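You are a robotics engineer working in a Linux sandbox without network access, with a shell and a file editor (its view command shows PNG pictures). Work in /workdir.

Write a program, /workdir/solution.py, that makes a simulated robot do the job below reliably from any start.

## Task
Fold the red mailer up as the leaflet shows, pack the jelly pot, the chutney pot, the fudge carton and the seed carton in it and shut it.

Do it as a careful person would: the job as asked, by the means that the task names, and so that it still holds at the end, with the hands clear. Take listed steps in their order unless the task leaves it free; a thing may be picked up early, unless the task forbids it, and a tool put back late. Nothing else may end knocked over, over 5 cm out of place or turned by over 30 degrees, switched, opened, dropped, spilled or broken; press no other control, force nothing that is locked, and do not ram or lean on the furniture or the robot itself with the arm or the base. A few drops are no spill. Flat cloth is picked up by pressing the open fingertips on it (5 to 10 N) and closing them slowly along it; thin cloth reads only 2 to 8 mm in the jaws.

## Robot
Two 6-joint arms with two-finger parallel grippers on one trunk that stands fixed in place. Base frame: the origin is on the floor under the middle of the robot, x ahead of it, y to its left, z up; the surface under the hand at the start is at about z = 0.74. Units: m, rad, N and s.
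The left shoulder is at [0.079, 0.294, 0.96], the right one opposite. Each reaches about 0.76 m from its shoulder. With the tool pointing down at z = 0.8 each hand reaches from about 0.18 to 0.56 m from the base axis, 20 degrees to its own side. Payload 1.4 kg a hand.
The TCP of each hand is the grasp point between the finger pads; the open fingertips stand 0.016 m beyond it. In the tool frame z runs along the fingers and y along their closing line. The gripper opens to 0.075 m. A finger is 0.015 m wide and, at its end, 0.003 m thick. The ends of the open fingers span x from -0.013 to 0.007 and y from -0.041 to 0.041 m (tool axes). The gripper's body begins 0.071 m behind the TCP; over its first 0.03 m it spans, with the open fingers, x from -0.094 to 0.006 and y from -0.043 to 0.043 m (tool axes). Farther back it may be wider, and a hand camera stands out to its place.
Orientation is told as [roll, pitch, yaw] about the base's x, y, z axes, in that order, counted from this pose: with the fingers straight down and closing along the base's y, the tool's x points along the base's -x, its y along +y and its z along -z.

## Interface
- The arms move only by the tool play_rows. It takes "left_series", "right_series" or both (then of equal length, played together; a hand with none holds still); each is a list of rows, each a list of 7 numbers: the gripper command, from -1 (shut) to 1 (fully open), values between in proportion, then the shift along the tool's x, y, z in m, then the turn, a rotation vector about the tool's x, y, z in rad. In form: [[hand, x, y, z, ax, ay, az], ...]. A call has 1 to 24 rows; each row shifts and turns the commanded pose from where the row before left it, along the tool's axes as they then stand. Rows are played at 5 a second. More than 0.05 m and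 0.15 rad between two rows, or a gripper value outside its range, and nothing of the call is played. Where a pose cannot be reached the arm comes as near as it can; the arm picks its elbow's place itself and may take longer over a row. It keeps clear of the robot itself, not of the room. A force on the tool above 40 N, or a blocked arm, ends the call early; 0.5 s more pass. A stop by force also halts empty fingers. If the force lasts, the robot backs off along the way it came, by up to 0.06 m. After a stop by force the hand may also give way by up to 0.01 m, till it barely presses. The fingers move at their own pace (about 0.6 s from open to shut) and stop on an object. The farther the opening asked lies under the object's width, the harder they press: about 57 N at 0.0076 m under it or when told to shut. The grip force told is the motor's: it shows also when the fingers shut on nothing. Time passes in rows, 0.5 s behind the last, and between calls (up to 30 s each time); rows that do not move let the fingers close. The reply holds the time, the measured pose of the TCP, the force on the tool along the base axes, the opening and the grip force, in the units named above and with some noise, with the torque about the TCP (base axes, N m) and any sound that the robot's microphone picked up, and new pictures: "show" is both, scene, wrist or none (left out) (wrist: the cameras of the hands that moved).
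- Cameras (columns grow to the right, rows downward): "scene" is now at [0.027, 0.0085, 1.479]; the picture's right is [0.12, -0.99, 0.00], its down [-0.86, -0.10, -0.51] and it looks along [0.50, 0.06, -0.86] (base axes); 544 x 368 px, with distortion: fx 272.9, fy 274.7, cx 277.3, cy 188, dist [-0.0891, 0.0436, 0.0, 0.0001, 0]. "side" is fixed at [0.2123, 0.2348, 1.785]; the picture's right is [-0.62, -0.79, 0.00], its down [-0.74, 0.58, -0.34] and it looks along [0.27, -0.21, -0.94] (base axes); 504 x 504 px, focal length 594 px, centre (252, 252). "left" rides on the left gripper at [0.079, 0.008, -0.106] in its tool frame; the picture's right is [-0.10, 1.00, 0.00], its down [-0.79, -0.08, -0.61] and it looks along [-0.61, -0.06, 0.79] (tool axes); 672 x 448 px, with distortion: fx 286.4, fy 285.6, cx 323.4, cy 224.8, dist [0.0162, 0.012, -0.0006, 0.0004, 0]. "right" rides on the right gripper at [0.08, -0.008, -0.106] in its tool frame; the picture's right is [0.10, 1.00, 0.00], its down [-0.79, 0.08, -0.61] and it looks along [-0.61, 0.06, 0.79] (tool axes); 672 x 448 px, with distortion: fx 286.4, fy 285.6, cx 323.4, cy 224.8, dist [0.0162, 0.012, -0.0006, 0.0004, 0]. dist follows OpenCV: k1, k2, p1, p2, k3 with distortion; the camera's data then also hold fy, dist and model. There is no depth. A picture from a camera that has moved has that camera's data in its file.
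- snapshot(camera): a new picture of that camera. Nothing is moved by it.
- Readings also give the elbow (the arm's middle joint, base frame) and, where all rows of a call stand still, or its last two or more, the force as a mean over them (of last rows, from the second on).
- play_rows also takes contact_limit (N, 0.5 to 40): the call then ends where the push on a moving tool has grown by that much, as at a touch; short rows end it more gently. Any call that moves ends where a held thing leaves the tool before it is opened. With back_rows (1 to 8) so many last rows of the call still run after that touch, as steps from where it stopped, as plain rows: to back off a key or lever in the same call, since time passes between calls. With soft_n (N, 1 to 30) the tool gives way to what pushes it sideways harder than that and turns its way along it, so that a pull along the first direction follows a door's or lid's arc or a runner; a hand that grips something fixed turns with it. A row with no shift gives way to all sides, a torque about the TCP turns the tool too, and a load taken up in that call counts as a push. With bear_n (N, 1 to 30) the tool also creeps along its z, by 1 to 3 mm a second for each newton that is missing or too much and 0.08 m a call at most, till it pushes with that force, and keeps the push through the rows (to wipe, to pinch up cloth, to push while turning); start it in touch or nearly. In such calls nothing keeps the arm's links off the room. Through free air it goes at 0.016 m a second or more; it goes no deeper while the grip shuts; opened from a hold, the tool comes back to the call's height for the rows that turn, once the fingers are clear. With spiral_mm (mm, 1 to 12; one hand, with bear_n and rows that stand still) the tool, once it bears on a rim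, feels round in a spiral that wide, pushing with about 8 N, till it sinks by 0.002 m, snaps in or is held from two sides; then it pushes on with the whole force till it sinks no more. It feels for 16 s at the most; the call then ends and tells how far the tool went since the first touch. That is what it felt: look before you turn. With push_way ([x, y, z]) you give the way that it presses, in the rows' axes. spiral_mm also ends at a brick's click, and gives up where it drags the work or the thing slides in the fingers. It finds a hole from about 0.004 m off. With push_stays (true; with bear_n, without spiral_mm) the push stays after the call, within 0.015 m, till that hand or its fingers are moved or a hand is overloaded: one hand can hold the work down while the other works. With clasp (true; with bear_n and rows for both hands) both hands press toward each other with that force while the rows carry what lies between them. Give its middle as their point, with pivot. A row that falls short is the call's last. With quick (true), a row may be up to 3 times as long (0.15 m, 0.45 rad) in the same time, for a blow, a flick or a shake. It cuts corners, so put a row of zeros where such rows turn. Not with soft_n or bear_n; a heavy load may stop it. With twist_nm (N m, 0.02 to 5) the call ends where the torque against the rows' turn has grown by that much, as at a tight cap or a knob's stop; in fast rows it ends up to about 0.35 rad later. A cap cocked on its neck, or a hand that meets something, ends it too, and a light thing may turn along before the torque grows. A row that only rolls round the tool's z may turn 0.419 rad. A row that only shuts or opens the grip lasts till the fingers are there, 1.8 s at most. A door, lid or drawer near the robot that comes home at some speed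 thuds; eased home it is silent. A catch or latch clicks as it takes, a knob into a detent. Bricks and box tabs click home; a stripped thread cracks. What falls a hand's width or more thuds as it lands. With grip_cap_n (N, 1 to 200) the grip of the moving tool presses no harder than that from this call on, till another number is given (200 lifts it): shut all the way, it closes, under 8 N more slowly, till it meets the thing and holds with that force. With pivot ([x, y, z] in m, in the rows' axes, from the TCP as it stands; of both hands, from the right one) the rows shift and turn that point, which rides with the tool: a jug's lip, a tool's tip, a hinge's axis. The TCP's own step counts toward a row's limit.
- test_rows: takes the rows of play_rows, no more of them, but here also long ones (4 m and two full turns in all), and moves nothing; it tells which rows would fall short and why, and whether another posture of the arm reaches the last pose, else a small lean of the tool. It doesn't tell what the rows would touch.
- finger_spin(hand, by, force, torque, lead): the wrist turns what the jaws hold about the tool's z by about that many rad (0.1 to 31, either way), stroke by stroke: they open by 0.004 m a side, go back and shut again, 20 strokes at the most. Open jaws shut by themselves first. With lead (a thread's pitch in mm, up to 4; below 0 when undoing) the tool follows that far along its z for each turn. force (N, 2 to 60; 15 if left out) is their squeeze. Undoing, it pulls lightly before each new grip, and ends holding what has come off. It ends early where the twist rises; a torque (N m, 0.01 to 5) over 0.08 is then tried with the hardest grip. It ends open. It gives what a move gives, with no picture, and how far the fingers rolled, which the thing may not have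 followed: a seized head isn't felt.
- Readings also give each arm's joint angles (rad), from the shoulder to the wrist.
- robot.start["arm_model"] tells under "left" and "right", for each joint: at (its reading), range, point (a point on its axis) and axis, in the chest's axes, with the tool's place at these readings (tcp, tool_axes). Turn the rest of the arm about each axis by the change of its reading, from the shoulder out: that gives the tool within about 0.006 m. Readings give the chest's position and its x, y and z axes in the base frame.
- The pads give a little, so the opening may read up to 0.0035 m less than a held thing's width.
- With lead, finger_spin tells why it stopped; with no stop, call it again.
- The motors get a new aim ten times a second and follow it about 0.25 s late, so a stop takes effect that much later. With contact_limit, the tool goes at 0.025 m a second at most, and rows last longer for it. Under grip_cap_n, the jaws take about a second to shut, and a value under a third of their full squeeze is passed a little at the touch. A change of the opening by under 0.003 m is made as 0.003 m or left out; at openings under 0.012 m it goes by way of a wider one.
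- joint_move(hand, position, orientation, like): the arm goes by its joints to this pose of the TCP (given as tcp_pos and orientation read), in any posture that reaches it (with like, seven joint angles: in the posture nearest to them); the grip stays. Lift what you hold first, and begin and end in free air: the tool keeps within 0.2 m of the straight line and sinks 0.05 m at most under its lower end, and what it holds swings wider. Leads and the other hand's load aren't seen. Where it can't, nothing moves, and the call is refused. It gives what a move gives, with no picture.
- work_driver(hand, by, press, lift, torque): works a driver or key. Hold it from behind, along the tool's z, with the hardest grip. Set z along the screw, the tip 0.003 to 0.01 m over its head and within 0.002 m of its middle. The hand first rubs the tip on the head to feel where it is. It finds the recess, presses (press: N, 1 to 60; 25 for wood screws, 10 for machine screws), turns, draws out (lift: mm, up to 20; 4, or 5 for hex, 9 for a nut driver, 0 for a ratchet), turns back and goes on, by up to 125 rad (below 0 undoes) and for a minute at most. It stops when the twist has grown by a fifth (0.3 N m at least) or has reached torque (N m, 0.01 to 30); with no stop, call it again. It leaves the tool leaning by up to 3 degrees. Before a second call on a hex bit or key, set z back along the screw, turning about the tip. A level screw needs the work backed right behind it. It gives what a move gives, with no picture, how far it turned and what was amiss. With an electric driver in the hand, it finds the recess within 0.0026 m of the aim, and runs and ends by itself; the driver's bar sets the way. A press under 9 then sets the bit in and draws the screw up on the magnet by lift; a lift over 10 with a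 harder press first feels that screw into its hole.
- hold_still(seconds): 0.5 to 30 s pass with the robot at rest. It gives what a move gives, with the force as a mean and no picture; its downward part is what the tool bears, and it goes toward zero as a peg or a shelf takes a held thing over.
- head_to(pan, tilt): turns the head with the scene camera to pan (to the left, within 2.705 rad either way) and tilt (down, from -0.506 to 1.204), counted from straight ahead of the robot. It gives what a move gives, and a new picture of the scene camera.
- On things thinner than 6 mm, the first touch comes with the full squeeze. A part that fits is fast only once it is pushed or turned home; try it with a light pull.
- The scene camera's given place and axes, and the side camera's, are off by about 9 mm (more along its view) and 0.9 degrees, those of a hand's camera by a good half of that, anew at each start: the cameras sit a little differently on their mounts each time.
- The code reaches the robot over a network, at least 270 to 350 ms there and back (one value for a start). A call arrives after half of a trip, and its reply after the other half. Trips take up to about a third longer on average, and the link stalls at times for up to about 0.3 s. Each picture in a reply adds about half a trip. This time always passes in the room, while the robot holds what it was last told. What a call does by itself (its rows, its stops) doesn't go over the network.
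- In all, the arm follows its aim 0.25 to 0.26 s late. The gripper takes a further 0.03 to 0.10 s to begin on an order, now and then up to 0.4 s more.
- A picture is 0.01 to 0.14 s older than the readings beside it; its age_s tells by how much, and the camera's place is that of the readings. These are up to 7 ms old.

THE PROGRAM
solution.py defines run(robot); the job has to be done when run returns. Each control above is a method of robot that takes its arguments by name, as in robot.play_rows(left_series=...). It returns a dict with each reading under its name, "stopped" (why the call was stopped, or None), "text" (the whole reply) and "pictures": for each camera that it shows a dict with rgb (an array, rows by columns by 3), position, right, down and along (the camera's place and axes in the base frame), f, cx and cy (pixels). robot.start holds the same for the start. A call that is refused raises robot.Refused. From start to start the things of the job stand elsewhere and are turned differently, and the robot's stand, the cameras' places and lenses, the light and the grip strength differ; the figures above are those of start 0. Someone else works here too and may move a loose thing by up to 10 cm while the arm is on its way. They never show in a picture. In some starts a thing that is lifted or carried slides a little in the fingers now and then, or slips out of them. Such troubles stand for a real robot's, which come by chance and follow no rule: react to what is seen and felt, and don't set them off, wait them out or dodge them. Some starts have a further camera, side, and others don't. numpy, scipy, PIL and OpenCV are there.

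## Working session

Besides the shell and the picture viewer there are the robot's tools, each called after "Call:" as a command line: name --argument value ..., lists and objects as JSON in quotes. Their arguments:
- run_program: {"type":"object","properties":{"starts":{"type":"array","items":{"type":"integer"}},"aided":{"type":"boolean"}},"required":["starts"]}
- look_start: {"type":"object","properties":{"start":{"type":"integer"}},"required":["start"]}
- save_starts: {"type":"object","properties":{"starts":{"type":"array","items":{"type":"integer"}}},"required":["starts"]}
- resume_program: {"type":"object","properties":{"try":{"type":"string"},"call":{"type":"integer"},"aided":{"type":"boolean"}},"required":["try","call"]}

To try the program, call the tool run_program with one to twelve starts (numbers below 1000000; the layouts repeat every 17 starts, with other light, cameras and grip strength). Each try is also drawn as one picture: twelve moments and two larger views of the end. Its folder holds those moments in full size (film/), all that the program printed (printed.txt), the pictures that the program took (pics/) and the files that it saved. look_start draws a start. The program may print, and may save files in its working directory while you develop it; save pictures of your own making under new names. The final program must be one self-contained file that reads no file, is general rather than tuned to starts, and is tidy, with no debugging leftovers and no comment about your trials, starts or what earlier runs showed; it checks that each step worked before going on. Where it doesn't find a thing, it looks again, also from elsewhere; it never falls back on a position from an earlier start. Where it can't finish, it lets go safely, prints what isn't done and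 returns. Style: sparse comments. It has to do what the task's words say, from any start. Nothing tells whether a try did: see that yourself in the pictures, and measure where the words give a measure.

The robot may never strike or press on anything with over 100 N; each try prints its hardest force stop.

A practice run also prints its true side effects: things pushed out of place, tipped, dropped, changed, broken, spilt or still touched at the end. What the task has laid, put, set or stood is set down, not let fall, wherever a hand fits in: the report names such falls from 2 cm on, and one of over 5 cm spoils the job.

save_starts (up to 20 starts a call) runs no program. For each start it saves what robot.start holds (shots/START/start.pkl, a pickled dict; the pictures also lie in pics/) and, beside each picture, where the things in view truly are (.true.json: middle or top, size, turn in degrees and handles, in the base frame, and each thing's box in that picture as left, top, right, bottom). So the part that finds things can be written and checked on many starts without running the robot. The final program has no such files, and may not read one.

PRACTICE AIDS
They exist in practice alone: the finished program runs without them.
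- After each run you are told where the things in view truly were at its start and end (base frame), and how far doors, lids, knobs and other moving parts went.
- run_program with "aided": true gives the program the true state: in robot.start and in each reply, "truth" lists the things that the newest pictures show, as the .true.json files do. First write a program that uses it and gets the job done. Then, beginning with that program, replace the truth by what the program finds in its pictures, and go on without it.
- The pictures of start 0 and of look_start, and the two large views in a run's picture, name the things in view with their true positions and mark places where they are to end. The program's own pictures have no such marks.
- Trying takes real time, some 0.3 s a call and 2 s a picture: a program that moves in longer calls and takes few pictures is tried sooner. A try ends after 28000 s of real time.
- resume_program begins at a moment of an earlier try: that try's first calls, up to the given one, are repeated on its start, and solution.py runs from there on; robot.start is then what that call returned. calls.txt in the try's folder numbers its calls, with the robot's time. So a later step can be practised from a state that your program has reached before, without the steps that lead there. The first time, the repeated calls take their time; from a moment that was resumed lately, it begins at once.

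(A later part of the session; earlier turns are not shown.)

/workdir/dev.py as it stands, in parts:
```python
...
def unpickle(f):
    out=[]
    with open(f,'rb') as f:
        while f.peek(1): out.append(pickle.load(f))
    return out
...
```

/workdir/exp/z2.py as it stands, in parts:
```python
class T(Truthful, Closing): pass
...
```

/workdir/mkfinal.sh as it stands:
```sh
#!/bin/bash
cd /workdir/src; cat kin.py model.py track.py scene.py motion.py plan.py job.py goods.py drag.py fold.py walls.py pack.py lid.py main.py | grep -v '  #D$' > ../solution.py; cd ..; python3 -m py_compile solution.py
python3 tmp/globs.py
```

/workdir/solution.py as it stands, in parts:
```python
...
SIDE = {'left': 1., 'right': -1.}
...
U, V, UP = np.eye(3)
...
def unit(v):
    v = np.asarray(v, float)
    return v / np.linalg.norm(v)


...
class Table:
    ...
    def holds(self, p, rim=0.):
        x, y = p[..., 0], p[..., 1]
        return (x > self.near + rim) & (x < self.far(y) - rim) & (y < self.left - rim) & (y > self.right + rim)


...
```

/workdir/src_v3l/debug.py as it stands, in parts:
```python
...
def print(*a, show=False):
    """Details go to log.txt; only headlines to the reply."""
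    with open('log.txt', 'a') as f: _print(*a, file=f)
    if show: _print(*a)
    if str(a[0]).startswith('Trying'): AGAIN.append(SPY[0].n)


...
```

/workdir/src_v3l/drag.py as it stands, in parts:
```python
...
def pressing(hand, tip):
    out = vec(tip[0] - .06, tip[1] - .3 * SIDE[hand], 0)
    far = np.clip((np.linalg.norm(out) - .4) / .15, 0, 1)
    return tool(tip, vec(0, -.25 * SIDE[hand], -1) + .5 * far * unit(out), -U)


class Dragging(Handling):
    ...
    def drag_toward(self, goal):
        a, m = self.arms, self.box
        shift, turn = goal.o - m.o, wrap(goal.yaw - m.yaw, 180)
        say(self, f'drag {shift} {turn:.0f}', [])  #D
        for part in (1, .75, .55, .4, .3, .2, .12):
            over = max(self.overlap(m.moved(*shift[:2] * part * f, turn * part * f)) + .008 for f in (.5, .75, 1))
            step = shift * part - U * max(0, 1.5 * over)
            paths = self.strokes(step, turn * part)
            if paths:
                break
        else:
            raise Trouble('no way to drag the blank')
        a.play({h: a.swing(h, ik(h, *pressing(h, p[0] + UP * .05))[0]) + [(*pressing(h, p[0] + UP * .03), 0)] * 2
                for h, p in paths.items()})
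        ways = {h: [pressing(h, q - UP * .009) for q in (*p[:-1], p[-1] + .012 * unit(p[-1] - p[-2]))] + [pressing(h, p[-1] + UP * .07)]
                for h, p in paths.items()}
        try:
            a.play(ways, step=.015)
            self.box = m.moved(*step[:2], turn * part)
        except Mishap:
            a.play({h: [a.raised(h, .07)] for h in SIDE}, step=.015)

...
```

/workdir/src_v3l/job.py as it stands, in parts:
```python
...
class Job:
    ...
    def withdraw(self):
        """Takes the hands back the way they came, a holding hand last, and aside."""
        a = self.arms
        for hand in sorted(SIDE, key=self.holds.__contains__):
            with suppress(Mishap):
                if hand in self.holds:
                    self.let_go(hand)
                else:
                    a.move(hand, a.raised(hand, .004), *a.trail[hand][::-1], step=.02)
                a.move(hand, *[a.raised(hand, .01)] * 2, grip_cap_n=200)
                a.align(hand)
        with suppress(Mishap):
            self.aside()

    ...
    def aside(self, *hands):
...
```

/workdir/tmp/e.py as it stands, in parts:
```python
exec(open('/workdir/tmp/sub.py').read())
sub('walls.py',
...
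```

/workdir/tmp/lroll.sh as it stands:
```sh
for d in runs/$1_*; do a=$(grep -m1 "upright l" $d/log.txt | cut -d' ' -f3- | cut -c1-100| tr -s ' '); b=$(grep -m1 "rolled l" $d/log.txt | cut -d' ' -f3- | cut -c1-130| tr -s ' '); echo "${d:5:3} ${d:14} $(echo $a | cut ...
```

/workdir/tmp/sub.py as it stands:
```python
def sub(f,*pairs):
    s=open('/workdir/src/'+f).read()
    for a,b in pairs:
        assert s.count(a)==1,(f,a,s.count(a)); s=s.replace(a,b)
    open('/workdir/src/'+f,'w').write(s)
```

```bash
cd /workdir && cat > tmp/q1.py <<'E'
import sys
exec(open('/workdir/dev.py').read())
run,a,b=sys.argv[1],int(sys.argv[2]),int(sys.argv[3])
st={x['n']:x for x in unpickle(f'/workdir/runs/{run}/state.pkl')}
for e in unpickle(f'/workdir/runs/{run}/log.pkl'):
    if a<=e['n']<=b and e['call']!='snapshot':
        r=e['r']; T=st[e['n']]['T']['red mailer']
        print(e['n'],e['call'][:4],f"{r['t']:.1f}",*[f"{h[0]} {np.round(np.array(r[h+'_tcp_pos'])*1e3).astype(int)} g{r[h+'_finger_gap']*1e3:.0f} f{r[h+'_finger_force']:.0f} F{np.round(r[h+'_contact_force']).astype(int)}" for h in ('left','right')],'| M',np.round(np.array(T['centre'])*1e3).astype(int),T['yaw'],T['tilt'],(r['stopped'] or '')[:50])
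E
python3 tmp/q1.py 100_start373 505 546; for s in 356 373; do python3 - <<E
import re
L=[l.split() for l in open('/workdir/runs/099_start$s/calls.txt')]
o='';last=None
for i,l in enumerate(L):
    if 455<=int(l[0])<=600: o+=(f" [{l[0]}]" if int(l[0])%10==0 else '')+f" {l[3][0]}{float(l[1])-float(L[i-1][1]):.1f}"
print(o);print()
E
done
```

```text
505 play 948.0 l [408 117 789] g9 f55 F[0 0 0] r [427 -70 773] g9 f11 F[-6  1 16] | M [431  20 742] -86.0 0 
506 hold 950.9 l [408 117 789] g9 f54 F[0 0 0] r [427 -70 772] g9 f10 F[-5  1 15] | M [431  20 742] -86.0 0 
507 play 952.9 l [408 117 789] g9 f55 F[1 0 0] r [428 -67 776] g32 f0 F[0 0 0] | M [431  20 742] -86.0 0 
508 play 954.7 l [408 117 788] g9 f54 F[0 0 0] r [390 -74 838] g32 f0 F[ 3  2 -1] | M [431  20 742] -86.0 0 
512 play 961.6 l [408 117 788] g9 f54 F[1 0 0] r [432 -59 868] g0 f40 F[-3 -3 -1] | M [431  20 742] -86.0 0 
516 play 964.7 l [408 117 788] g9 f54 F[-1  0  0] r [430 -57 844] g0 f39 F[1 2 2] | M [431  20 742] -86.0 0 
517 play 966.4 l [408 117 788] g9 f55 F[1 0 0] r [428 -58 828] g0 f40 F[-1 -1  7] | M [431  20 742] -86.0 0 
518 play 967.5 l [408 117 788] g9 f54 F[0 1 0] r [428 -58 828] g0 f40 F[ 0 -1  5] | M [431  20 742] -86.0 0 
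519 play 969.4 l [408 117 788] g9 f54 F[0 0 1] r [423 -64 877] g0 f40 F[ 0  0 -1] | M [431  20 742] -86.0 0 
520 play 970.7 l [408 117 788] g9 f54 F[0 0 0] r [418 -66 878] g0 f39 F[-2 -2  1] | M [430  20 742] -86.0 0 
521 play 978.5 l [406 120 826] g32 f0 F[ 0 -1 -2] r [418 -66 878] g0 f40 F[-2 -1  0] | M [430  20 741] -86.0 0 
522 play 984.3 l [407 119 827] g32 f0 F[ 0  1 -2] r [ 228 -548  979] g0 f39 F[ 1 -3  2] | M [430  20 741] -86.0 0 
523 play 985.5 l [407 119 827] g32 f0 F[ 0  0 -2] r [ 228 -548  979] g0 f40 F[ 2 -2  1] | M [430  20 741] -86.0 0 
524 play 991.0 l [244 535 977] g32 f0 F[ 1  0 -2] r [ 228 -548  979] g0 f40 F[ 0 -2  1] | M [430  20 741] -86.0 0 
526 play 997.5 l [407 118 830] g45 f0 F[ 1 -1  1] r [ 228 -548  979] g0 f39 F[ 2 -1  1] | M [430  20 741] -86.0 0 
529 play 999.8 l [406 118 826] g45 f0 F[-1  1  1] r [ 228 -548  979] g0 f40 F[ 0 -1  1] | M [430  20 741] -86.0 0 
530 play 1001.1 l [408 118 827] g45 f0 F[-1  1 -1] r [ 228 -548  979] g0 f39 F[ 3 -1  0] | M [430  20 741] -86.0 0 
531 play 1002.3 l [412 116 833] g45 f0 F[ 0 -1 -2] r [ 228 -548  979] g0 f40 F[ 2 -1  1] | M [430  20 741] -86.0 0 
532 play 1003.9 l [410 116 788] g45 f0 F[-3  2  2] r [ 228 -548  979] g0 f40 F[ 2 -1  1] | M [430  20 741] -86.0 0 
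533 play 1007.0 l [408 116 785] g9 f54 F[ 0 -1  8] r [ 228 -548  979] g0 f40 F[ 2 -1  1] | M [431  18 742] -86.0 0 
536 play 1013.9 l [408 116 785] g9 f53 F[0 0 8] r [427 -61 860] g0 f39 F[-3 -3  0] | M [431  18 742] -86.0 0 
537 play 1015.0 l [408 116 785] g9 f54 F[0 0 8] r [427 -61 860] g0 f40 F[-2 -3  0] | M [431  18 742] -86.0 0 
541 play 1018.0 l [408 116 785] g9 f54 F[0 0 7] r [427 -61 837] g0 f40 F[0 1 2] | M [431  18 742] -86.0 0 
542 play 1019.2 l [408 116 785] g9 f54 F[2 0 7] r [428 -61 840] g0 f40 F[ 3  2 -1] | M [431  18 742] -86.0 0 
543 play 1020.5 l [408 116 785] g9 f54 F[ 1 -1  8] r [430 -60 843] g0 f40 F[ 4  2 -1] | M [431  18 742] -86.0 0 
544 play 1023.6 l [408 116 785] g9 f54 F[ 2 -1  7] r [423 -60 822] g0 f40 F[-1 -1 20] | M [430  18 741] -86.0 0 
545 hold 1025.4 l [408 116 785] g9 f54 F[ 1 -1  8] r [423 -60 822] g0 f39 F[ 0 -1 21] | M [430  18 741] -86.0 0 
546 play 1027.5 l [408 116 785] g9 f54 F[0 0 9] r [425 -64 867] g0 f39 F[ 1  0 -1] | M [430  18 742] -86.0 0 
 p1.4 p3.1 h3.8 p2.6 s0.3 [460] s0.5 s0.5 p4.4 p1.2 p2.6 p1.6 p2.4 s0.4 s0.4 s0.5 [470] p3.7 s0.4 s0.4 s0.5 p4.7 p2.0 p1.2 p1.3 p1.2 p1.2 [480] p1.7 p1.3 p2.4 h2.8 p2.0 p1.7 s0.3 s0.4 s0.5 p5.8 [490] s0.3 s0.5 s0.4 p1.4 p1.2 p1.3 p2.6 h1.8 p2.0 s0.3 [500] s0.5 s0.5 p2.8 p1.6 p6.1 p4.9 s0.3 s0.5 p1.3 p1.2 [510] p1.2 p1.5 p2.6 s0.3 s0.5 p4.5 p1.2 p1.3 p1.2 p2.2 [520] p1.6 p2.0 s0.4 s0.4 s0.5 p3.6 s0.3 s0.5 s0.5 p4.3 [530] p2.2 p1.7 p1.7 p1.0 p1.3 p1.7 p1.7 p1.2 p2.5 h2.8 [540] p2.0 p1.8 s0.3 s0.5 s0.4 p5.3 s0.3 s0.5 s0.4 p1.3 [550] p2.5 p1.0 p1.8 p1.4 p7.6 p5.7 p1.2 p5.6 s0.3 p6.1 [560] s0.3 s0.4 p1.3 p1.2 p1.3 p1.4 p2.8 s0.3 s0.5 p5.9 [570] p1.1 s0.3 s0.4 s0.5 p1.3 p1.2 p2.7 h1.8 p2.0 s0.3 [580] s0.5 s0.4 p2.8 p1.6 p5.0 p5.7 p1.0 s0.3 p1.7 p1.5 [590] p6.7 p2.2 s0.3 s0.5 p1.3 p1.2 p1.5 p2.2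 p2.8 p1.8 [600] p1.6

 p2.2 s0.4 s0.6 s0.5 p3.1 [460] p1.6 p5.0 p4.8 s0.3 s0.6 p7.5 s0.4 p5.4 s0.4 s0.5 [470] p1.4 p1.5 p2.9 s0.4 s0.6 p4.8 p1.3 p1.8 p1.3 p2.3 [480] p1.7 p2.0 s0.4 s0.6 s0.5 p3.8 s0.3 s0.5 s0.5 p4.5 [490] p2.1 p1.3 p1.7 p1.1 p1.3 p1.3 p1.7 p1.3 p2.6 h2.9 [500] p2.2 p1.7 s0.4 s0.5 s0.6 p5.3 s0.5 s0.5 s0.5 p1.3 [510] p1.5 p1.1 p1.9 p1.3 p7.1 p5.7 p5.6 s0.3 p2.0 p1.5 [520] p6.2 p2.3 s0.3 s0.5 p1.4 p1.5 p2.4 p2.9 p1.5 p1.6 [530] p1.7 p6.1 p1.5 s0.4 p5.9 s0.5 s0.5 p1.3 p1.3 p1.5 [540] p2.8 s0.4 s0.5 p6.7 p1.5 s0.3 s0.5 s0.6 p1.4 p2.6 [550] h1.9 p2.3 s0.3 s0.5 s0.5 p2.9 p1.7 p4.9 p5.7 s0.4 [560] s0.6 p4.4 s0.3 p1.3 s0.3 p1.3 p1.2 p1.9 p3.3 p1.5 [570] s0.4 p7.5 p1.3 p1.2 p1.3 p3.1 p2.3 p1.9 p1.7 s0.4 [580] p6.8 p2.2 s0.4 p4.6 s0.4 p1.3 p1.2 p1.4 s0.4 p1.2 [590] p1.4 p1.2 p1.9 p3.5 p1.5 s0.3 p5.9 p1.3 p1.2 p3.1 [600] p3.0
```

```bash
cd /workdir && grep -H -B2 -A1 -E '>>.*(force|blocked|reach)' runs/0[789][0-9]_*/log.txt runs/100_*/log.txt | cut -c1-250 | sed 's/runs\///; s/\/log.txt//' | tail -90
```

```text
070_start210-#395 ear held r[101  20  28] F[ 0.3 -0.9 -7.7] g2 | M[0 2 1] y0 t0 | back=90
070_start210-  look#397 d[1 0] y0.4 sh0.62 0s  
070_start210:  >>#399 ['the right forearm leant on something, up to 12 N', 'stopped in row 8 (right hand): the arm was blocked; the commanded pose is now the measured one']
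070_start210-Trying again: stopped in row 8 (right hand): the arm was blocked
--
070_start210-#449 4 0 l[-108    1   11] F[ 0.6 -0.4 -0.2] g9 | M[-7 -3  1] y1 t0 | topL=70 innerL=110
070_start210-#450 0 0 l[-108    2   12] F[ 0.1 -0.8  2. ] g8 | M[-7 -2  2] y1 t0 | 
070_start210:  >>#451 ['stopped in row 9 (left hand): the force on the tool passed its limit at 40 N (the readings are from after the stop); the commanded pose is now the mea']
070_start210-#452 dragged l[-108    5    8] F[-0.  -0.1  0.2] g9 | M[-7  0  2] y1 t1 | topL=72 innerL=108
--
070_start211-blank 0.6634199134199135
070_start211-#147 drag [ 0.006 -0.     0.   ] -6 | M[-2  1  2] y-0 t0 | 
070_start211:  >>#149 ['stopped in row 4 (left hand): the force on the tool passed its limit at 40 N (the readings are from after the stop); the commanded pose is now the mea']
070_start211-blank 0.5859030837004405
--
070_start213-#738 press 4 l[-42  -2  82] F[-2.6 -2.9 -2.8] g0 | M[-2  4  1] y1 t0 | 
070_start213-#739 press 5 l[-39   5  79] F[-2.9 -3.5 -4.4] g0 | M[-2  4  1] y1 t0 | 
070_start213:  >>#740 ['stopped in row 4 (left hand): the arm was blocked (hand on something outside); the commanded pose is now the measured one']
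070_start213-Trying again: stopped in row 4 (left hand): the arm was blocked (hand on something outside)
--
071_start219-#192 front 152 [ 22. -22.  27.] l[ 25 -31  28] F[-1.3  9.6 -5.4] g0 | M[-2  2  1] y-0 t0 | front=138 fearR=-5 fearL=-5
071_start219-#193 front 152 [ 22. -22.  27.] l[ 25 -30  25] F[ -1.6  14.1 -10.2] g0 | M[-2  2  1] y-0 t0 | front=141 fearR=-12 fearL=-12
071_start219:  >>#194 ['stopped in row 1 (right hand): the force on the tool passed its limit at 40 N (the readings are from after the stop); the commanded pose is now the me']
071_start219-Trying again: stopped in row 1 (right hand): the force on the tool passed its limit at 40 N (the readings are from after the stop)
--
073_start236-#192 front 152 [ 22. -22.  27.] l[ 23 -29  29] F[-1.3  9.  -6.4] g0 | M[-3  4  1] y-0 t0 | front=137 fearR=-4 fearL=-4
073_start236-#193 front 152 [ 22. -22.  27.] l[ 23 -28  26] F[ -1.3  12.3 -10.7] g0 | M[-3  4  1] y-0 t0 | front=141 fearR=-12 fearL=-12
073_start236:  >>#194 ['stopped in row 1 (right hand): the force on the tool passed its limit at 40 N (the readings are from after the stop); the commanded pose is now the me']
073_start236-Trying again: stopped in row 1 (right hand): the force on the tool passed its limit at 40 N (the readings are from after the stop)
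--
073_start239-#450 leant l[ 46 142 175] F[ 0.4  0.7 -0.4] g0 r[103  21  29] F[  0.2   0.1 -10.1] g2 | M[-9 98  2] y-50 t0 | lid=-7 tuck=-2 bearR=39
073_start239-  look#454 d[2 1] y-0.3 sh0.71 13s bearR=39+54 WRONG
073_start239:  >>#455 ['left hand out of reach, approached as far as the arm can: row 10 (row 10: joint 4 at its end (1 is at the shoulder); short by 0.005 m and 0.035 rad)']
073_start239-Trying again: out of reach
--
100_start373-#511 let go r[103 -43  74] F[ 0.5 -1.5  3.3] g32 | M[ 0 -2  2] y0 t0 | 
100_start373-  look#515 d[1 2] y-0.5 sh0.71 0s fearR=90+7 innerL=86+8 topL=94-8 
100_start373:  >>#517 ['right hand out of reach, approached as far as the arm can: row 4 (row 4: the arm would meet the other arm; short by 0.009 m and 0.035 rad)']
100_start373-Trying again: out of reach
100_start373-   at roll:1901 seat:1865 press:1447 move:808 play:790
100_start373:  >>#518 ['left hand out of reach, approached as far as the arm can: row 1 (row 1: the arm would meet the other arm; short by 0.028 m and 0.087 rad)']
100_start373-no way aside left
```

```bash
cd /workdir && for s in 099_start355 099_start356 099_start373 094_start334 100_start373; do python3 - <<E
L=[l.split() for l in open('/workdir/runs/$s/calls.txt')]
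o='$s'
for i,l in enumerate(L):
    if 95<=int(l[0])<=170: o+=(f" [{l[0]}]" if int(l[0])%10==0 else '')+f" {l[3][0]}{float(l[1])-float(L[i-1][1]):.1f}"
print(o);print()
E
done; grep -E 'drag |==' runs/100_start373/log.txt | head -16 | cut -c1-150
```

```text
099_start355 p7.4 s0.3 p1.2 p1.3 s0.3 [100] p1.2 p1.9 p3.5 p1.4 p3.1 p1.2 p1.3 p2.2 p1.7 p1.3 [110] p3.5 s0.4 s0.8 s1.5 p6.3 p2.1 p5.8 p1.6 s0.4 s0.5 [120] s0.5 p3.9 p4.1 s0.3 s0.6 s0.5 p3.3 p1.5 p1.9 s0.3 [130] s0.5 s0.5 p2.9 p4.1 s0.4 s0.4 s0.5 p2.8 s0.4 s0.5 [140] s0.5 p1.6 p1.2 p2.9 s0.3 s0.5 s0.5 p3.4 p1.3 p1.3 [150] p1.2 p1.7 p2.4 p2.7 h3.8 p1.7 s0.4 s0.5 s0.5 p4.4 [160] p1.0 p1.3 p2.4 p4.5 h4.8 p3.2 p2.3 s0.3 s0.5 s0.5 [170] p6.1

099_start356 p3.0 s0.4 s0.8 p7.0 s0.3 [100] p1.3 p1.2 s0.4 p1.3 p1.8 p3.5 p1.4 p4.0 p1.3 p2.2 [110] p1.8 p1.3 p3.7 s0.3 s0.8 s1.4 p7.0 p2.5 p5.6 p1.6 [120] s0.3 s0.5 s0.5 p3.9 p5.8 p1.4 s0.4 s0.5 s0.5 p3.8 [130] p5.0 s0.3 s0.6 s0.4 p3.2 p1.6 p1.8 s0.3 s0.5 s0.4 [140] p3.1 p4.1 s0.3 s0.4 s0.5 p2.7 s0.4 s0.5 s0.4 p1.6 [150] p1.3 p1.2 p2.9 s0.3 s0.5 s0.5 p3.4 p1.2 p1.2 p1.6 [160] p2.7 p2.6 h3.8 p1.6 s0.3 s0.5 s0.5 p4.4 p1.0 p1.2 [170] p2.4

099_start373 p6.8 s0.4 p1.4 p1.3 p1.3 [100] s0.4 p1.4 p1.2 p1.4 p1.9 p3.2 p1.5 p4.0 p2.3 p2.0 [110] p1.3 p3.7 s0.4 s0.8 s1.3 p6.8 p2.5 p5.7 p1.7 s0.4 [120] s0.5 s0.6 p4.0 p4.4 p1.9 s0.4 s0.5 s0.6 p3.2 p4.3 [130] s0.4 s0.5 s0.6 p3.3 p4.1 s0.4 s0.6 s0.5 p2.9 s0.4 [140] s0.5 s0.6 p1.7 p1.2 p1.3 p2.9 s0.3 s0.6 s0.5 p5.6 [150] p1.2 p1.3 p1.7 p2.4 p2.7 h3.9 p1.6 s0.3 s0.7 s0.5 [160] p4.6 p1.0 p2.5 p4.5 h4.9 p3.2 p2.3 s0.3 s0.5 s0.5 [170] p5.1

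094_start334 s0.3 p1.2 p1.2 s0.3 p1.2 [100] p1.8 p3.2 p1.4 p2.8 p1.2 p2.2 p1.7 p1.3 p3.0 s0.2 [110] s0.8 p7.1 s0.3 p1.1 p1.2 p1.2 s0.3 p1.1 p1.2 p1.8 [120] p3.4 p1.4 p3.0 p1.2 p2.2 p1.8 p1.2 p3.2 s0.3 s0.7 [130] p6.2 s0.2 p1.3 s0.3 p1.2 p1.8 p3.2 p1.4 p3.8 p1.2 [140] p2.2 p1.8 p1.2 p3.8 s0.3 s0.7 s1.4 p6.7 p3.4 p5.6 [150] p1.6 s0.3 s0.4 s0.4 p3.9 p5.6 p1.4 s0.3 s0.4 s0.4 [160] p3.1 p1.5 p1.8 s0.3 s0.4 s0.5 p3.1 p4.0 s0.3 s0.4 [170] s0.4

100_start373 p6.7 s0.4 p1.3 s0.3 p1.4 [100] p1.9 p3.3 p1.5 p4.1 p2.2 p2.0 p1.2 p3.7 s0.4 s0.7 [110] h2.1 s0.4 p6.7 p2.4 p5.8 p1.6 s0.3 s0.6 s0.5 p3.7 [120] p5.6 p1.1 s0.3 s0.5 s0.6 p3.7 p5.0 s0.4 s0.5 s0.5 [130] p3.2 p4.1 s0.4 s0.5 s0.5 p2.8 p4.1 s0.4 s0.6 s0.5 [140] h1.9 p2.3 s0.3 s0.6 s0.5 p1.6 p1.3 p2.8 s0.5 s0.4 [150] s0.6 p3.4 p1.2 p1.7 p2.4 p2.7 h3.9 p1.7 s0.4 s0.5 [160] s0.6 p4.4 p1.1 p2.7 p4.5 h4.9 p3.4 p2.2 s0.4 s0.5 [170] s0.5

== cal@1
== room@58
== drag@110
#111 drag [0.099 0.02  0.   ] -77 | M[0 0 1] y-0 t0 | 
#118 drag [0.056 0.038 0.   ] -29 | M[1 0 2] y1 t0 | 
#124 drag [-0.014 -0.038  0.   ] 5 | M[0 0 2] y1 t0 | 
#129 drag [0.015 0.023 0.   ] -1 | M[1 0 2] y-0 t0 | 
#134 drag [-0.008 -0.014  0.   ] 2 | M[0 0 2] y0 t0 | 
== ends@140
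== ears@261
== sideL@400
== sideR@465
== pack@550
== flaps@684
== shut@770
== end@806
```

```bash
cd /workdir && cat src/lid.py src/main.py; python3 tmp/q1.py 070_start211 144 152
```

```text
def coming(s, azimuth, tilt):
    """Fingers and camera of a hand that comes from the mailer's side s (azimuth 0) or from its front (90)."""
    out = s * U * cd(azimuth) - V * sd(azimuth)
    return leaning(out, tilt), out


# A stroke at a wing: its angle, and the azimuth that the fingers come from.
WING = ((-24, -12), (0, -14), (25, -9), (50, 4), (75, 20), (100, 37), (125, 52), (152, 66))
# Wedging the tuck flap: the lid's angle and the flap's, the opening, and the push on the flap and on the lid.
WEDGE = ((0, 85, .053, 2.5), (0, 100, .053, 4.5), (0, 100, .035, 4.5), (0, 114, .035, 6.5), (15, 114, .035, 6, 1), (30, 114, .035, 5, 2))


class Closing(Packing):
    def tuck_grip(self, hand, lid=0, tuck=0, out=0., down=0):
        s, _ = side_of(hand)
        along = vec(-s * sd(38), -cd(38), 0)
        tip, _ = self.on_panel('tuck', (s * .028, .256, CARD / 2), lid=lid, tuck=tuck)
        along = rx(90 + max(lid + tuck, 4 * (lid < 0))) @ along
        return self.pushing(hand, self.pose(tip - along * out, along, s * U), tip, vec(0, sd(lid) * .8, -1) * down)

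    def hold_tuck(self, hand):
        """Takes the lid by its tuck flap and holds it upright."""
        a = self.arms

        def grip(out=0.):
            return self.tuck_grip(hand, self.box.ang['lid'], self.box.ang['tuck'], out)

        if self.holds.get(hand) == 'tuck':
            return
        if self.holds.get(OTHER[hand]) == 'tuck':
            self.aside(OTHER[hand])
            self.look(dict(lid=-10))
        self.approach(hand, lambda: (*grip(.05), .05))
        a.move(hand, grip(.047))
        a.settle(hand)
        a.move(hand, grip(), step=.02)
        self.holds[hand] = 'tuck'
        a.move(hand, *[(*grip(), gap) for gap in (.012, .012, 0, 0, 0)], self.tuck_grip(hand, down=5), step=.02)
        self.look(dict(lid=0, tuck=0))
        say(self, 'tuck held', [hand])  #D
        self.check_hold(hand)

    def wing(self, hand):
        a, (s, letter) = self.arms, side_of(hand)
        name = 'wing' + letter
        self.keep_in_place(.011)
        self.hold_tuck(OTHER[hand])
        askew = max(0, 1.5 * s * wrap(self.box.yaw + 90, 180))
        stages = [(angle, *coming(s, azimuth + askew, 50)) for angle, azimuth in from_behind(WING, self.box.ang[name])]

        def beside(stage, r):
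            return self.at_flap(hand, name, (s * (.092 + r), .183), *stage)

        self.travel(hand, beside(stages[0], .066))
        a.move(hand, beside(stages[0], .037))
        a.settle(hand)
        felt = self.bend(hand, name, (s * .129, .183), 3.2, stages[1:], 5)
        if np.mean([felt.get(angle, 0) for angle in (75, 100, 125)]) > 1.5:
            self.known[name] = 94
        a.move(hand, beside((55, *coming(s, 8, 50)), .05), beside((50, *coming(s, 5, 50)), .1), step=.02)

    def turn_tuck(self, hand='right'):
        """Turns the held tuck flap over; the lid leans back to add to what the wrist can turn."""
        a = self.arms
        self.keep_in_place(.015)
        self.hold_tuck(hand)
        self.hold_front(OTHER[hand])
        for lid, tuck in ((0, 30), (-8, 65), (-22, 97), (-35, 112), (-45, 124)):
            a.move(hand, self.tuck_grip(hand, lid, tuck, down=2))
            say(self, f'turn {lid} {tuck}', [hand])  #D
        self.wait(6)
        a.move(hand, *[self.tuck_grip(hand, lid, tuck, down=1) for lid, tuck in ((-30, 105), (-10, 84), (3, 74))])
        say(self, 'back', [hand])  #D
        self.let_go(hand, .05)

    def fork(self, hand, lid, tuck, gap, inward=0., closing=0., up=0., r=.035):
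        """The open hand with its front fingertip on the tuck flap and its rear one behind the lid."""
        s, pitch = side_of(hand)[0], rx(max(0, lid - 30))
        tip = self.on_panel('tuck', (s * .02, .232 + r, -.001), tuck=tuck, lid=lid)[0] + UP * up
        pose = self.pose(tip + pitch @ V * gap / 2, pitch @ slant(s, 35, 0), s * U)
        return self.pushing(hand, (*pose, gap), tip, rx(lid) @ vec(0, -closing, -inward))

    def in_fork(self, hand):
        """The angles of the lid and the tuck flap, as the fingertips that lie on them tell them."""
        a = self.arms
        front, rear = sorted((self.box.local(a.point(hand, TIP + (.005, y * a.opening(hand), 0))) for y in (-.5, .5)), key=lambda p: p[1])

        def angle(tip, hinge, **angles):
            _, v, z = tip - self.on_panel('lid', (0, hinge, CARD / 2), **angles)[0]
            return np.degrees(np.arctan2(-v, z) + CARD / 2 / np.hypot(v, z))

        lid = angle(rear, .1172)
        tuck = (angle(front, .232, lid=lid) - lid) % 360
        say(self, f'fork {lid:.0f} {tuck:.0f} {np.round(front * 1e3)}', [hand])  #D
        if a.opening(hand) > a.gap[hand] + .006:
            raise Mishap('the tuck flap has sprung out of the fingers')
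        return lid, tuck

    def wedge(self, hand):
        """Bends the tuck flap well over and wedges it and the lid between the fingers."""
        a = self.arms

        def over(up):
            return self.fork(hand, self.box.ang['lid'], self.box.ang['tuck'], .055, up=up, r=.04)

        self.approach(hand, lambda: over(.04))
        a.move(hand, over(.012))
        a.settle(hand)
        a.move(hand, over(0), step=.01)
        for lid, *stage in WEDGE:
            a.move(hand, *[self.fork(hand, max(lid, self.box.ang['lid']), *stage)] * 2, step=.01)
            self.in_fork(hand)  #D

    def swing_lid(self, hand):
        """Swings the wedged lid down till the tuck flap is behind the front wall."""
        a, m, (start, tuck), closing = self.arms, self.box, self.in_fork(hand), 2.
        (p, R), tip, hinge = a.pose(hand), a.point(hand), m.world(self.on_panel('lid', (0, .1172, CARD / 2))[0])
        if not 105 < tuck < 150:
            raise Mishap('the tuck flap is not wedged')
        for lid in np.linspace(start, 72, 6)[[1, 2, 3, 4, 5, 5]]:
            turn = m.R @ rx(lid - start) @ m.R.T
            goal = hinge + turn @ (tip - hinge)
            pose = self.pushing(hand, (hinge + turn @ (p - hinge), turn @ R), m.local(goal), rx(lid) @ vec(0, -closing, -2))
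            a.move(hand, pose, pose, step=.01)
            closing = np.clip(closing - .8 * a.lacking(hand, goal) @ m.R @ rx(lid) @ V, 0, 4.5)
            self.in_fork(hand)  #D
        if self.in_fork(hand)[0] < 64:
            raise Mishap('the lid does not come down')

    def on_lid(self, hand, z, force=0., u=.05):
        s, _ = side_of(hand)
        return self.finger(hand, vec(s * u, -.02, z), *coming(s, 15, 45), -UP * force)

    def shut(self, hand='right'):
        a, other = self.arms, OTHER[hand]
        self.keep_in_place()
        self.travel(other, self.on_lid(other, .13, u=.17))
        self.wedge(hand)
        self.swing_lid(hand)
        a.move(other, self.on_lid(other, .115), self.on_lid(other, .08, 3), step=.015)
        say(self, 'over')  #D
        p, R = a.pose(hand)
        a.move(hand, (p - R[:, 2] * .005, R, .04), (p - R[:, 2] * .08, R), step=.012)
        a.trail[hand] = []
        say(self, 'out')  #D
        for z, f in ((.07, 4), (.061, 5), (.061, 10)):
            a.move(other, *[self.on_lid(other, z, f)] * 2, step=.01)
            say(self, f'press {f}', [other])  #D
        self.wait(4)
        a.move(other, self.on_lid(other, .065), self.on_lid(other, .12), self.on_lid(other, .13, u=.17), step=.02)
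        a.trail[other] = []
        self.aside(hand)

    def fold_lid_flaps(self):
        for hand in ('right', 'left'):
            name = 'wing' + side_of(hand)[1]
            self.fold(name, 84, lambda: self.wing(hand), {name: 92})
        self.fold('tuck', 60, self.turn_tuck, dict(lid=0, tuck=68))

    def shut_lid(self):
        self.until(lambda: self.box.ang['lid'] > 84, self.shut, 'the lid does not stay shut',
                   dict(lid=90, tuck=90), dict(lid=53, tuck=60), dict(lid=20, tuck=70), dict(lid=60, tuck=0))
        self.aside()


def run(robot):
    job = Closing(robot)
    steps = [('find the mailer', job.calibrate), ('move the goods out of the way', job.make_room),
             ('bring the blank into place', job.drag), ('raise the front and back walls', job.end_walls),
             ('turn the ears in', job.ears), ('fold the side walls', job.side_walls), ('pack the goods', job.pack_all),
             ('fold the wings and the tuck flap', job.fold_lid_flaps), ('shut the lid', job.shut_lid)]
    for k, (_, step) in enumerate(steps):
        try:
            step()
        except Exception as trouble:
            with suppress(Exception):
                job.withdraw()
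            print(f'Stopped: {trouble}. Not done: ' + '; '.join(what for what, _ in steps[k:]) + '.')
            return
    print('The mailer is folded, packed and shut.')
144 play 258.1 l [447 132 831] g0 f43 F[ 0 -2 -2] r [ 500 -108  827] g0 f43 F[ 0 -1 -2] | M [390 -20 742] 6.0 0 
148 play 263.6 l [299 135 790] g0 f43 F[1 0 1] r [463 -71 786] g0 f43 F[-2  0  1] | M [390 -20 742] 6.0 0 
149 play 265.1 l [300 132 762] g10 f0 F[ 1 -1  1] r [465 -70 761] g0 f43 F[-2 -1  0] | M [390 -19 742] 6.0 0 stopped in row 4 (left hand): the force on the too
150 play 267.0 l [300 134 829] g0 f0 F[ 1  0 -3] r [465 -71 829] g0 f43 F[ 1  0 -2] | M [390 -19 742] 6.0 0 
```

```bash
cd /workdir && python3 - <<'E'
exec(open('/workdir/tmp/sub.py').read())
sub('job.py',
('''"""Takes the hands back the way they came, a holding hand last, and aside."""''','''"""Takes the hands back the way they came, the one that has held longest last, and aside."""'''),
('''for hand in sorted(SIDE, key=self.holds.__contains__):''','''for hand in [hand for hand in SIDE if hand not in self.holds] + list(self.holds)[::-1]:'''))
sub('drag.py',
('''        ways = {h: [pressing(h, q - UP * .009) for q in (*p[:-1], p[-1] + .012 * unit(p[-1] - p[-2]))] + [pressing(h, p[-1] + UP * .07)]
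                for h, p in paths.items()}
''','''        ways = {h: [pressing(h, p[0] + UP * z) for z in (.017, .01, .006, .002, -.002, -.006)]
                + [pressing(h, q - UP * .009) for q in (*p[:-1], p[-1] + .012 * unit(p[-1] - p[-2]))]
                + [pressing(h, p[-1] + UP * .07)] for h, p in paths.items()}
'''))
E
./mkfinal.sh && python3 tmp/undef.py; diff solution.py final_098.py; cp solution.py final_101.py; cat tmp/mock.py | head -40
```

```text
undefined globals []
unused globals ['run']
unused methods []
unknown self attrs []
1029c1029
<         """Takes the hands back the way they came, the one that has held longest last, and aside."""
---
>         """Takes the hands back the way they came, a holding hand last, and aside."""
1031c1031
<         for hand in [hand for hand in SIDE if hand not in self.holds] + list(self.holds)[::-1]:
---
>         for hand in sorted(SIDE, key=self.holds.__contains__):
1380,1382c1380,1381
<         ways = {h: [pressing(h, p[0] + UP * z) for z in (.017, .01, .006, .002, -.002, -.006)]
<                 + [pressing(h, q - UP * .009) for q in (*p[:-1], p[-1] + .012 * unit(p[-1] - p[-2]))]
<                 + [pressing(h, p[-1] + UP * .07)] for h, p in paths.items()}
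---
>         ways = {h: [pressing(h, q - UP * .009) for q in (*p[:-1], p[-1] + .012 * unit(p[-1] - p[-2]))] + [pressing(h, p[-1] + UP * .07)]
>                 for h, p in paths.items()}
# kinematic dry run: mock.py RUN N FROMSTAGE
exec(open('/workdir/tmp/st.py').read())
import traceback
class Fake:
    Refused=RuntimeError
    def __init__(s,r): s.r=dict(r); s.r['stopped']=None; s.r['text']=''; s.r['heard']=None; s.start=s.r; s.n=0; s.t=0; s.job=None; s.worst={}; s.T={}; s.hold=None; s.watch=os.environ.get('W')
    def play_rows(s,**kw):
        s.n+=1; r=dict(s.r); n=0
        for h in SIDE:
            rows=kw.get(h+'_series')
            if not rows: continue
            n=len(rows); assert 1<=n<=24
            p=np.array(r[h+'_tcp_pos']); R=Rot.from_euler('xyz',r[h+'_orientation']).as_matrix()@R0
            for row in rows:
                assert np.linalg.norm(row[1:4])<=.05 and np.linalg.norm(row[4:])<=.15 and np.isfinite(row).all()
                p=p+R@row[1:4]; R=R@rotv(row[4:]); q,room=ik(h,p,R,off=AS_TOLD)
                if room<.03: s.flag('reach',h,room,np.degrees(q).round())
                o=OTHER[h]; gap=(row[0]+1)/2*OPEN
                g=Space(h,gap,[TRUNK]+arm_solids(o,s.job.arms.joints(o),r[o+'_finger_gap'])).gaps(q[None])[0]
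                if g.min()<.002: s.flag('self',h,g.min(),g.argmin())
                if s.job.box and s.watch:
                    sol=panel_solids(s.job.box); nm=list(sol); sp=Space(h,gap,list(sol.values())); sp.points=sp.points[sp.points[:,2]<-.05]; sp.radii=sp.radii[-len(sp.points)-18:]
                    g=sp.gaps(q[None])[0]
                    if g.min()<.003: s.flag('body '+nm[g.argmin()],h,g.min(),'')
            r[h+'_tcp_pos']=p; r[h+'_orientation']=Rot.from_matrix(R@R0).as_euler('xyz'); r[h+'_finger_gap']=max(gap,s.hold or .002)
        s.t+=n*.2+.9; r['t']=s.t; s.r=r; return r
    def flag(s,kind,h,v,more):
        st=[f.name for f in traceback.extract_stack() if f.name not in('<module>','<lambda>','play','move','flag','play_rows','until','fold')]
        k=(kind,h,'/'.join(st[-3:]))
        if v<s.worst.get(k,(9,))[0]: s.worst[k]=(v,more)
    def hold_still(s,seconds): s.n+=1; s.t+=seconds+.4; return s.r
class M(Closing):
    def pushing(s,hand,pose,tip,force): return pose
    def look(s,*g):
        s.robot.n+=3; s.robot.t+=2.5; s.box=Mailer(s.box.o,s.box.yaw,{**s.box.ang,**(g[0] if g else {})})
    def view(s,c): return None
    def find_goods(s,*w): s.goods={k:v for k,v in s.all_goods.items() if k not in s.packed}; return True
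    def check_tray(s,hand,name): s.packed[name]=vec(0,0)
    def roll_side(s,h): super().roll_side(h); return True
    def seat(s,h): super().seat(h); return True
```

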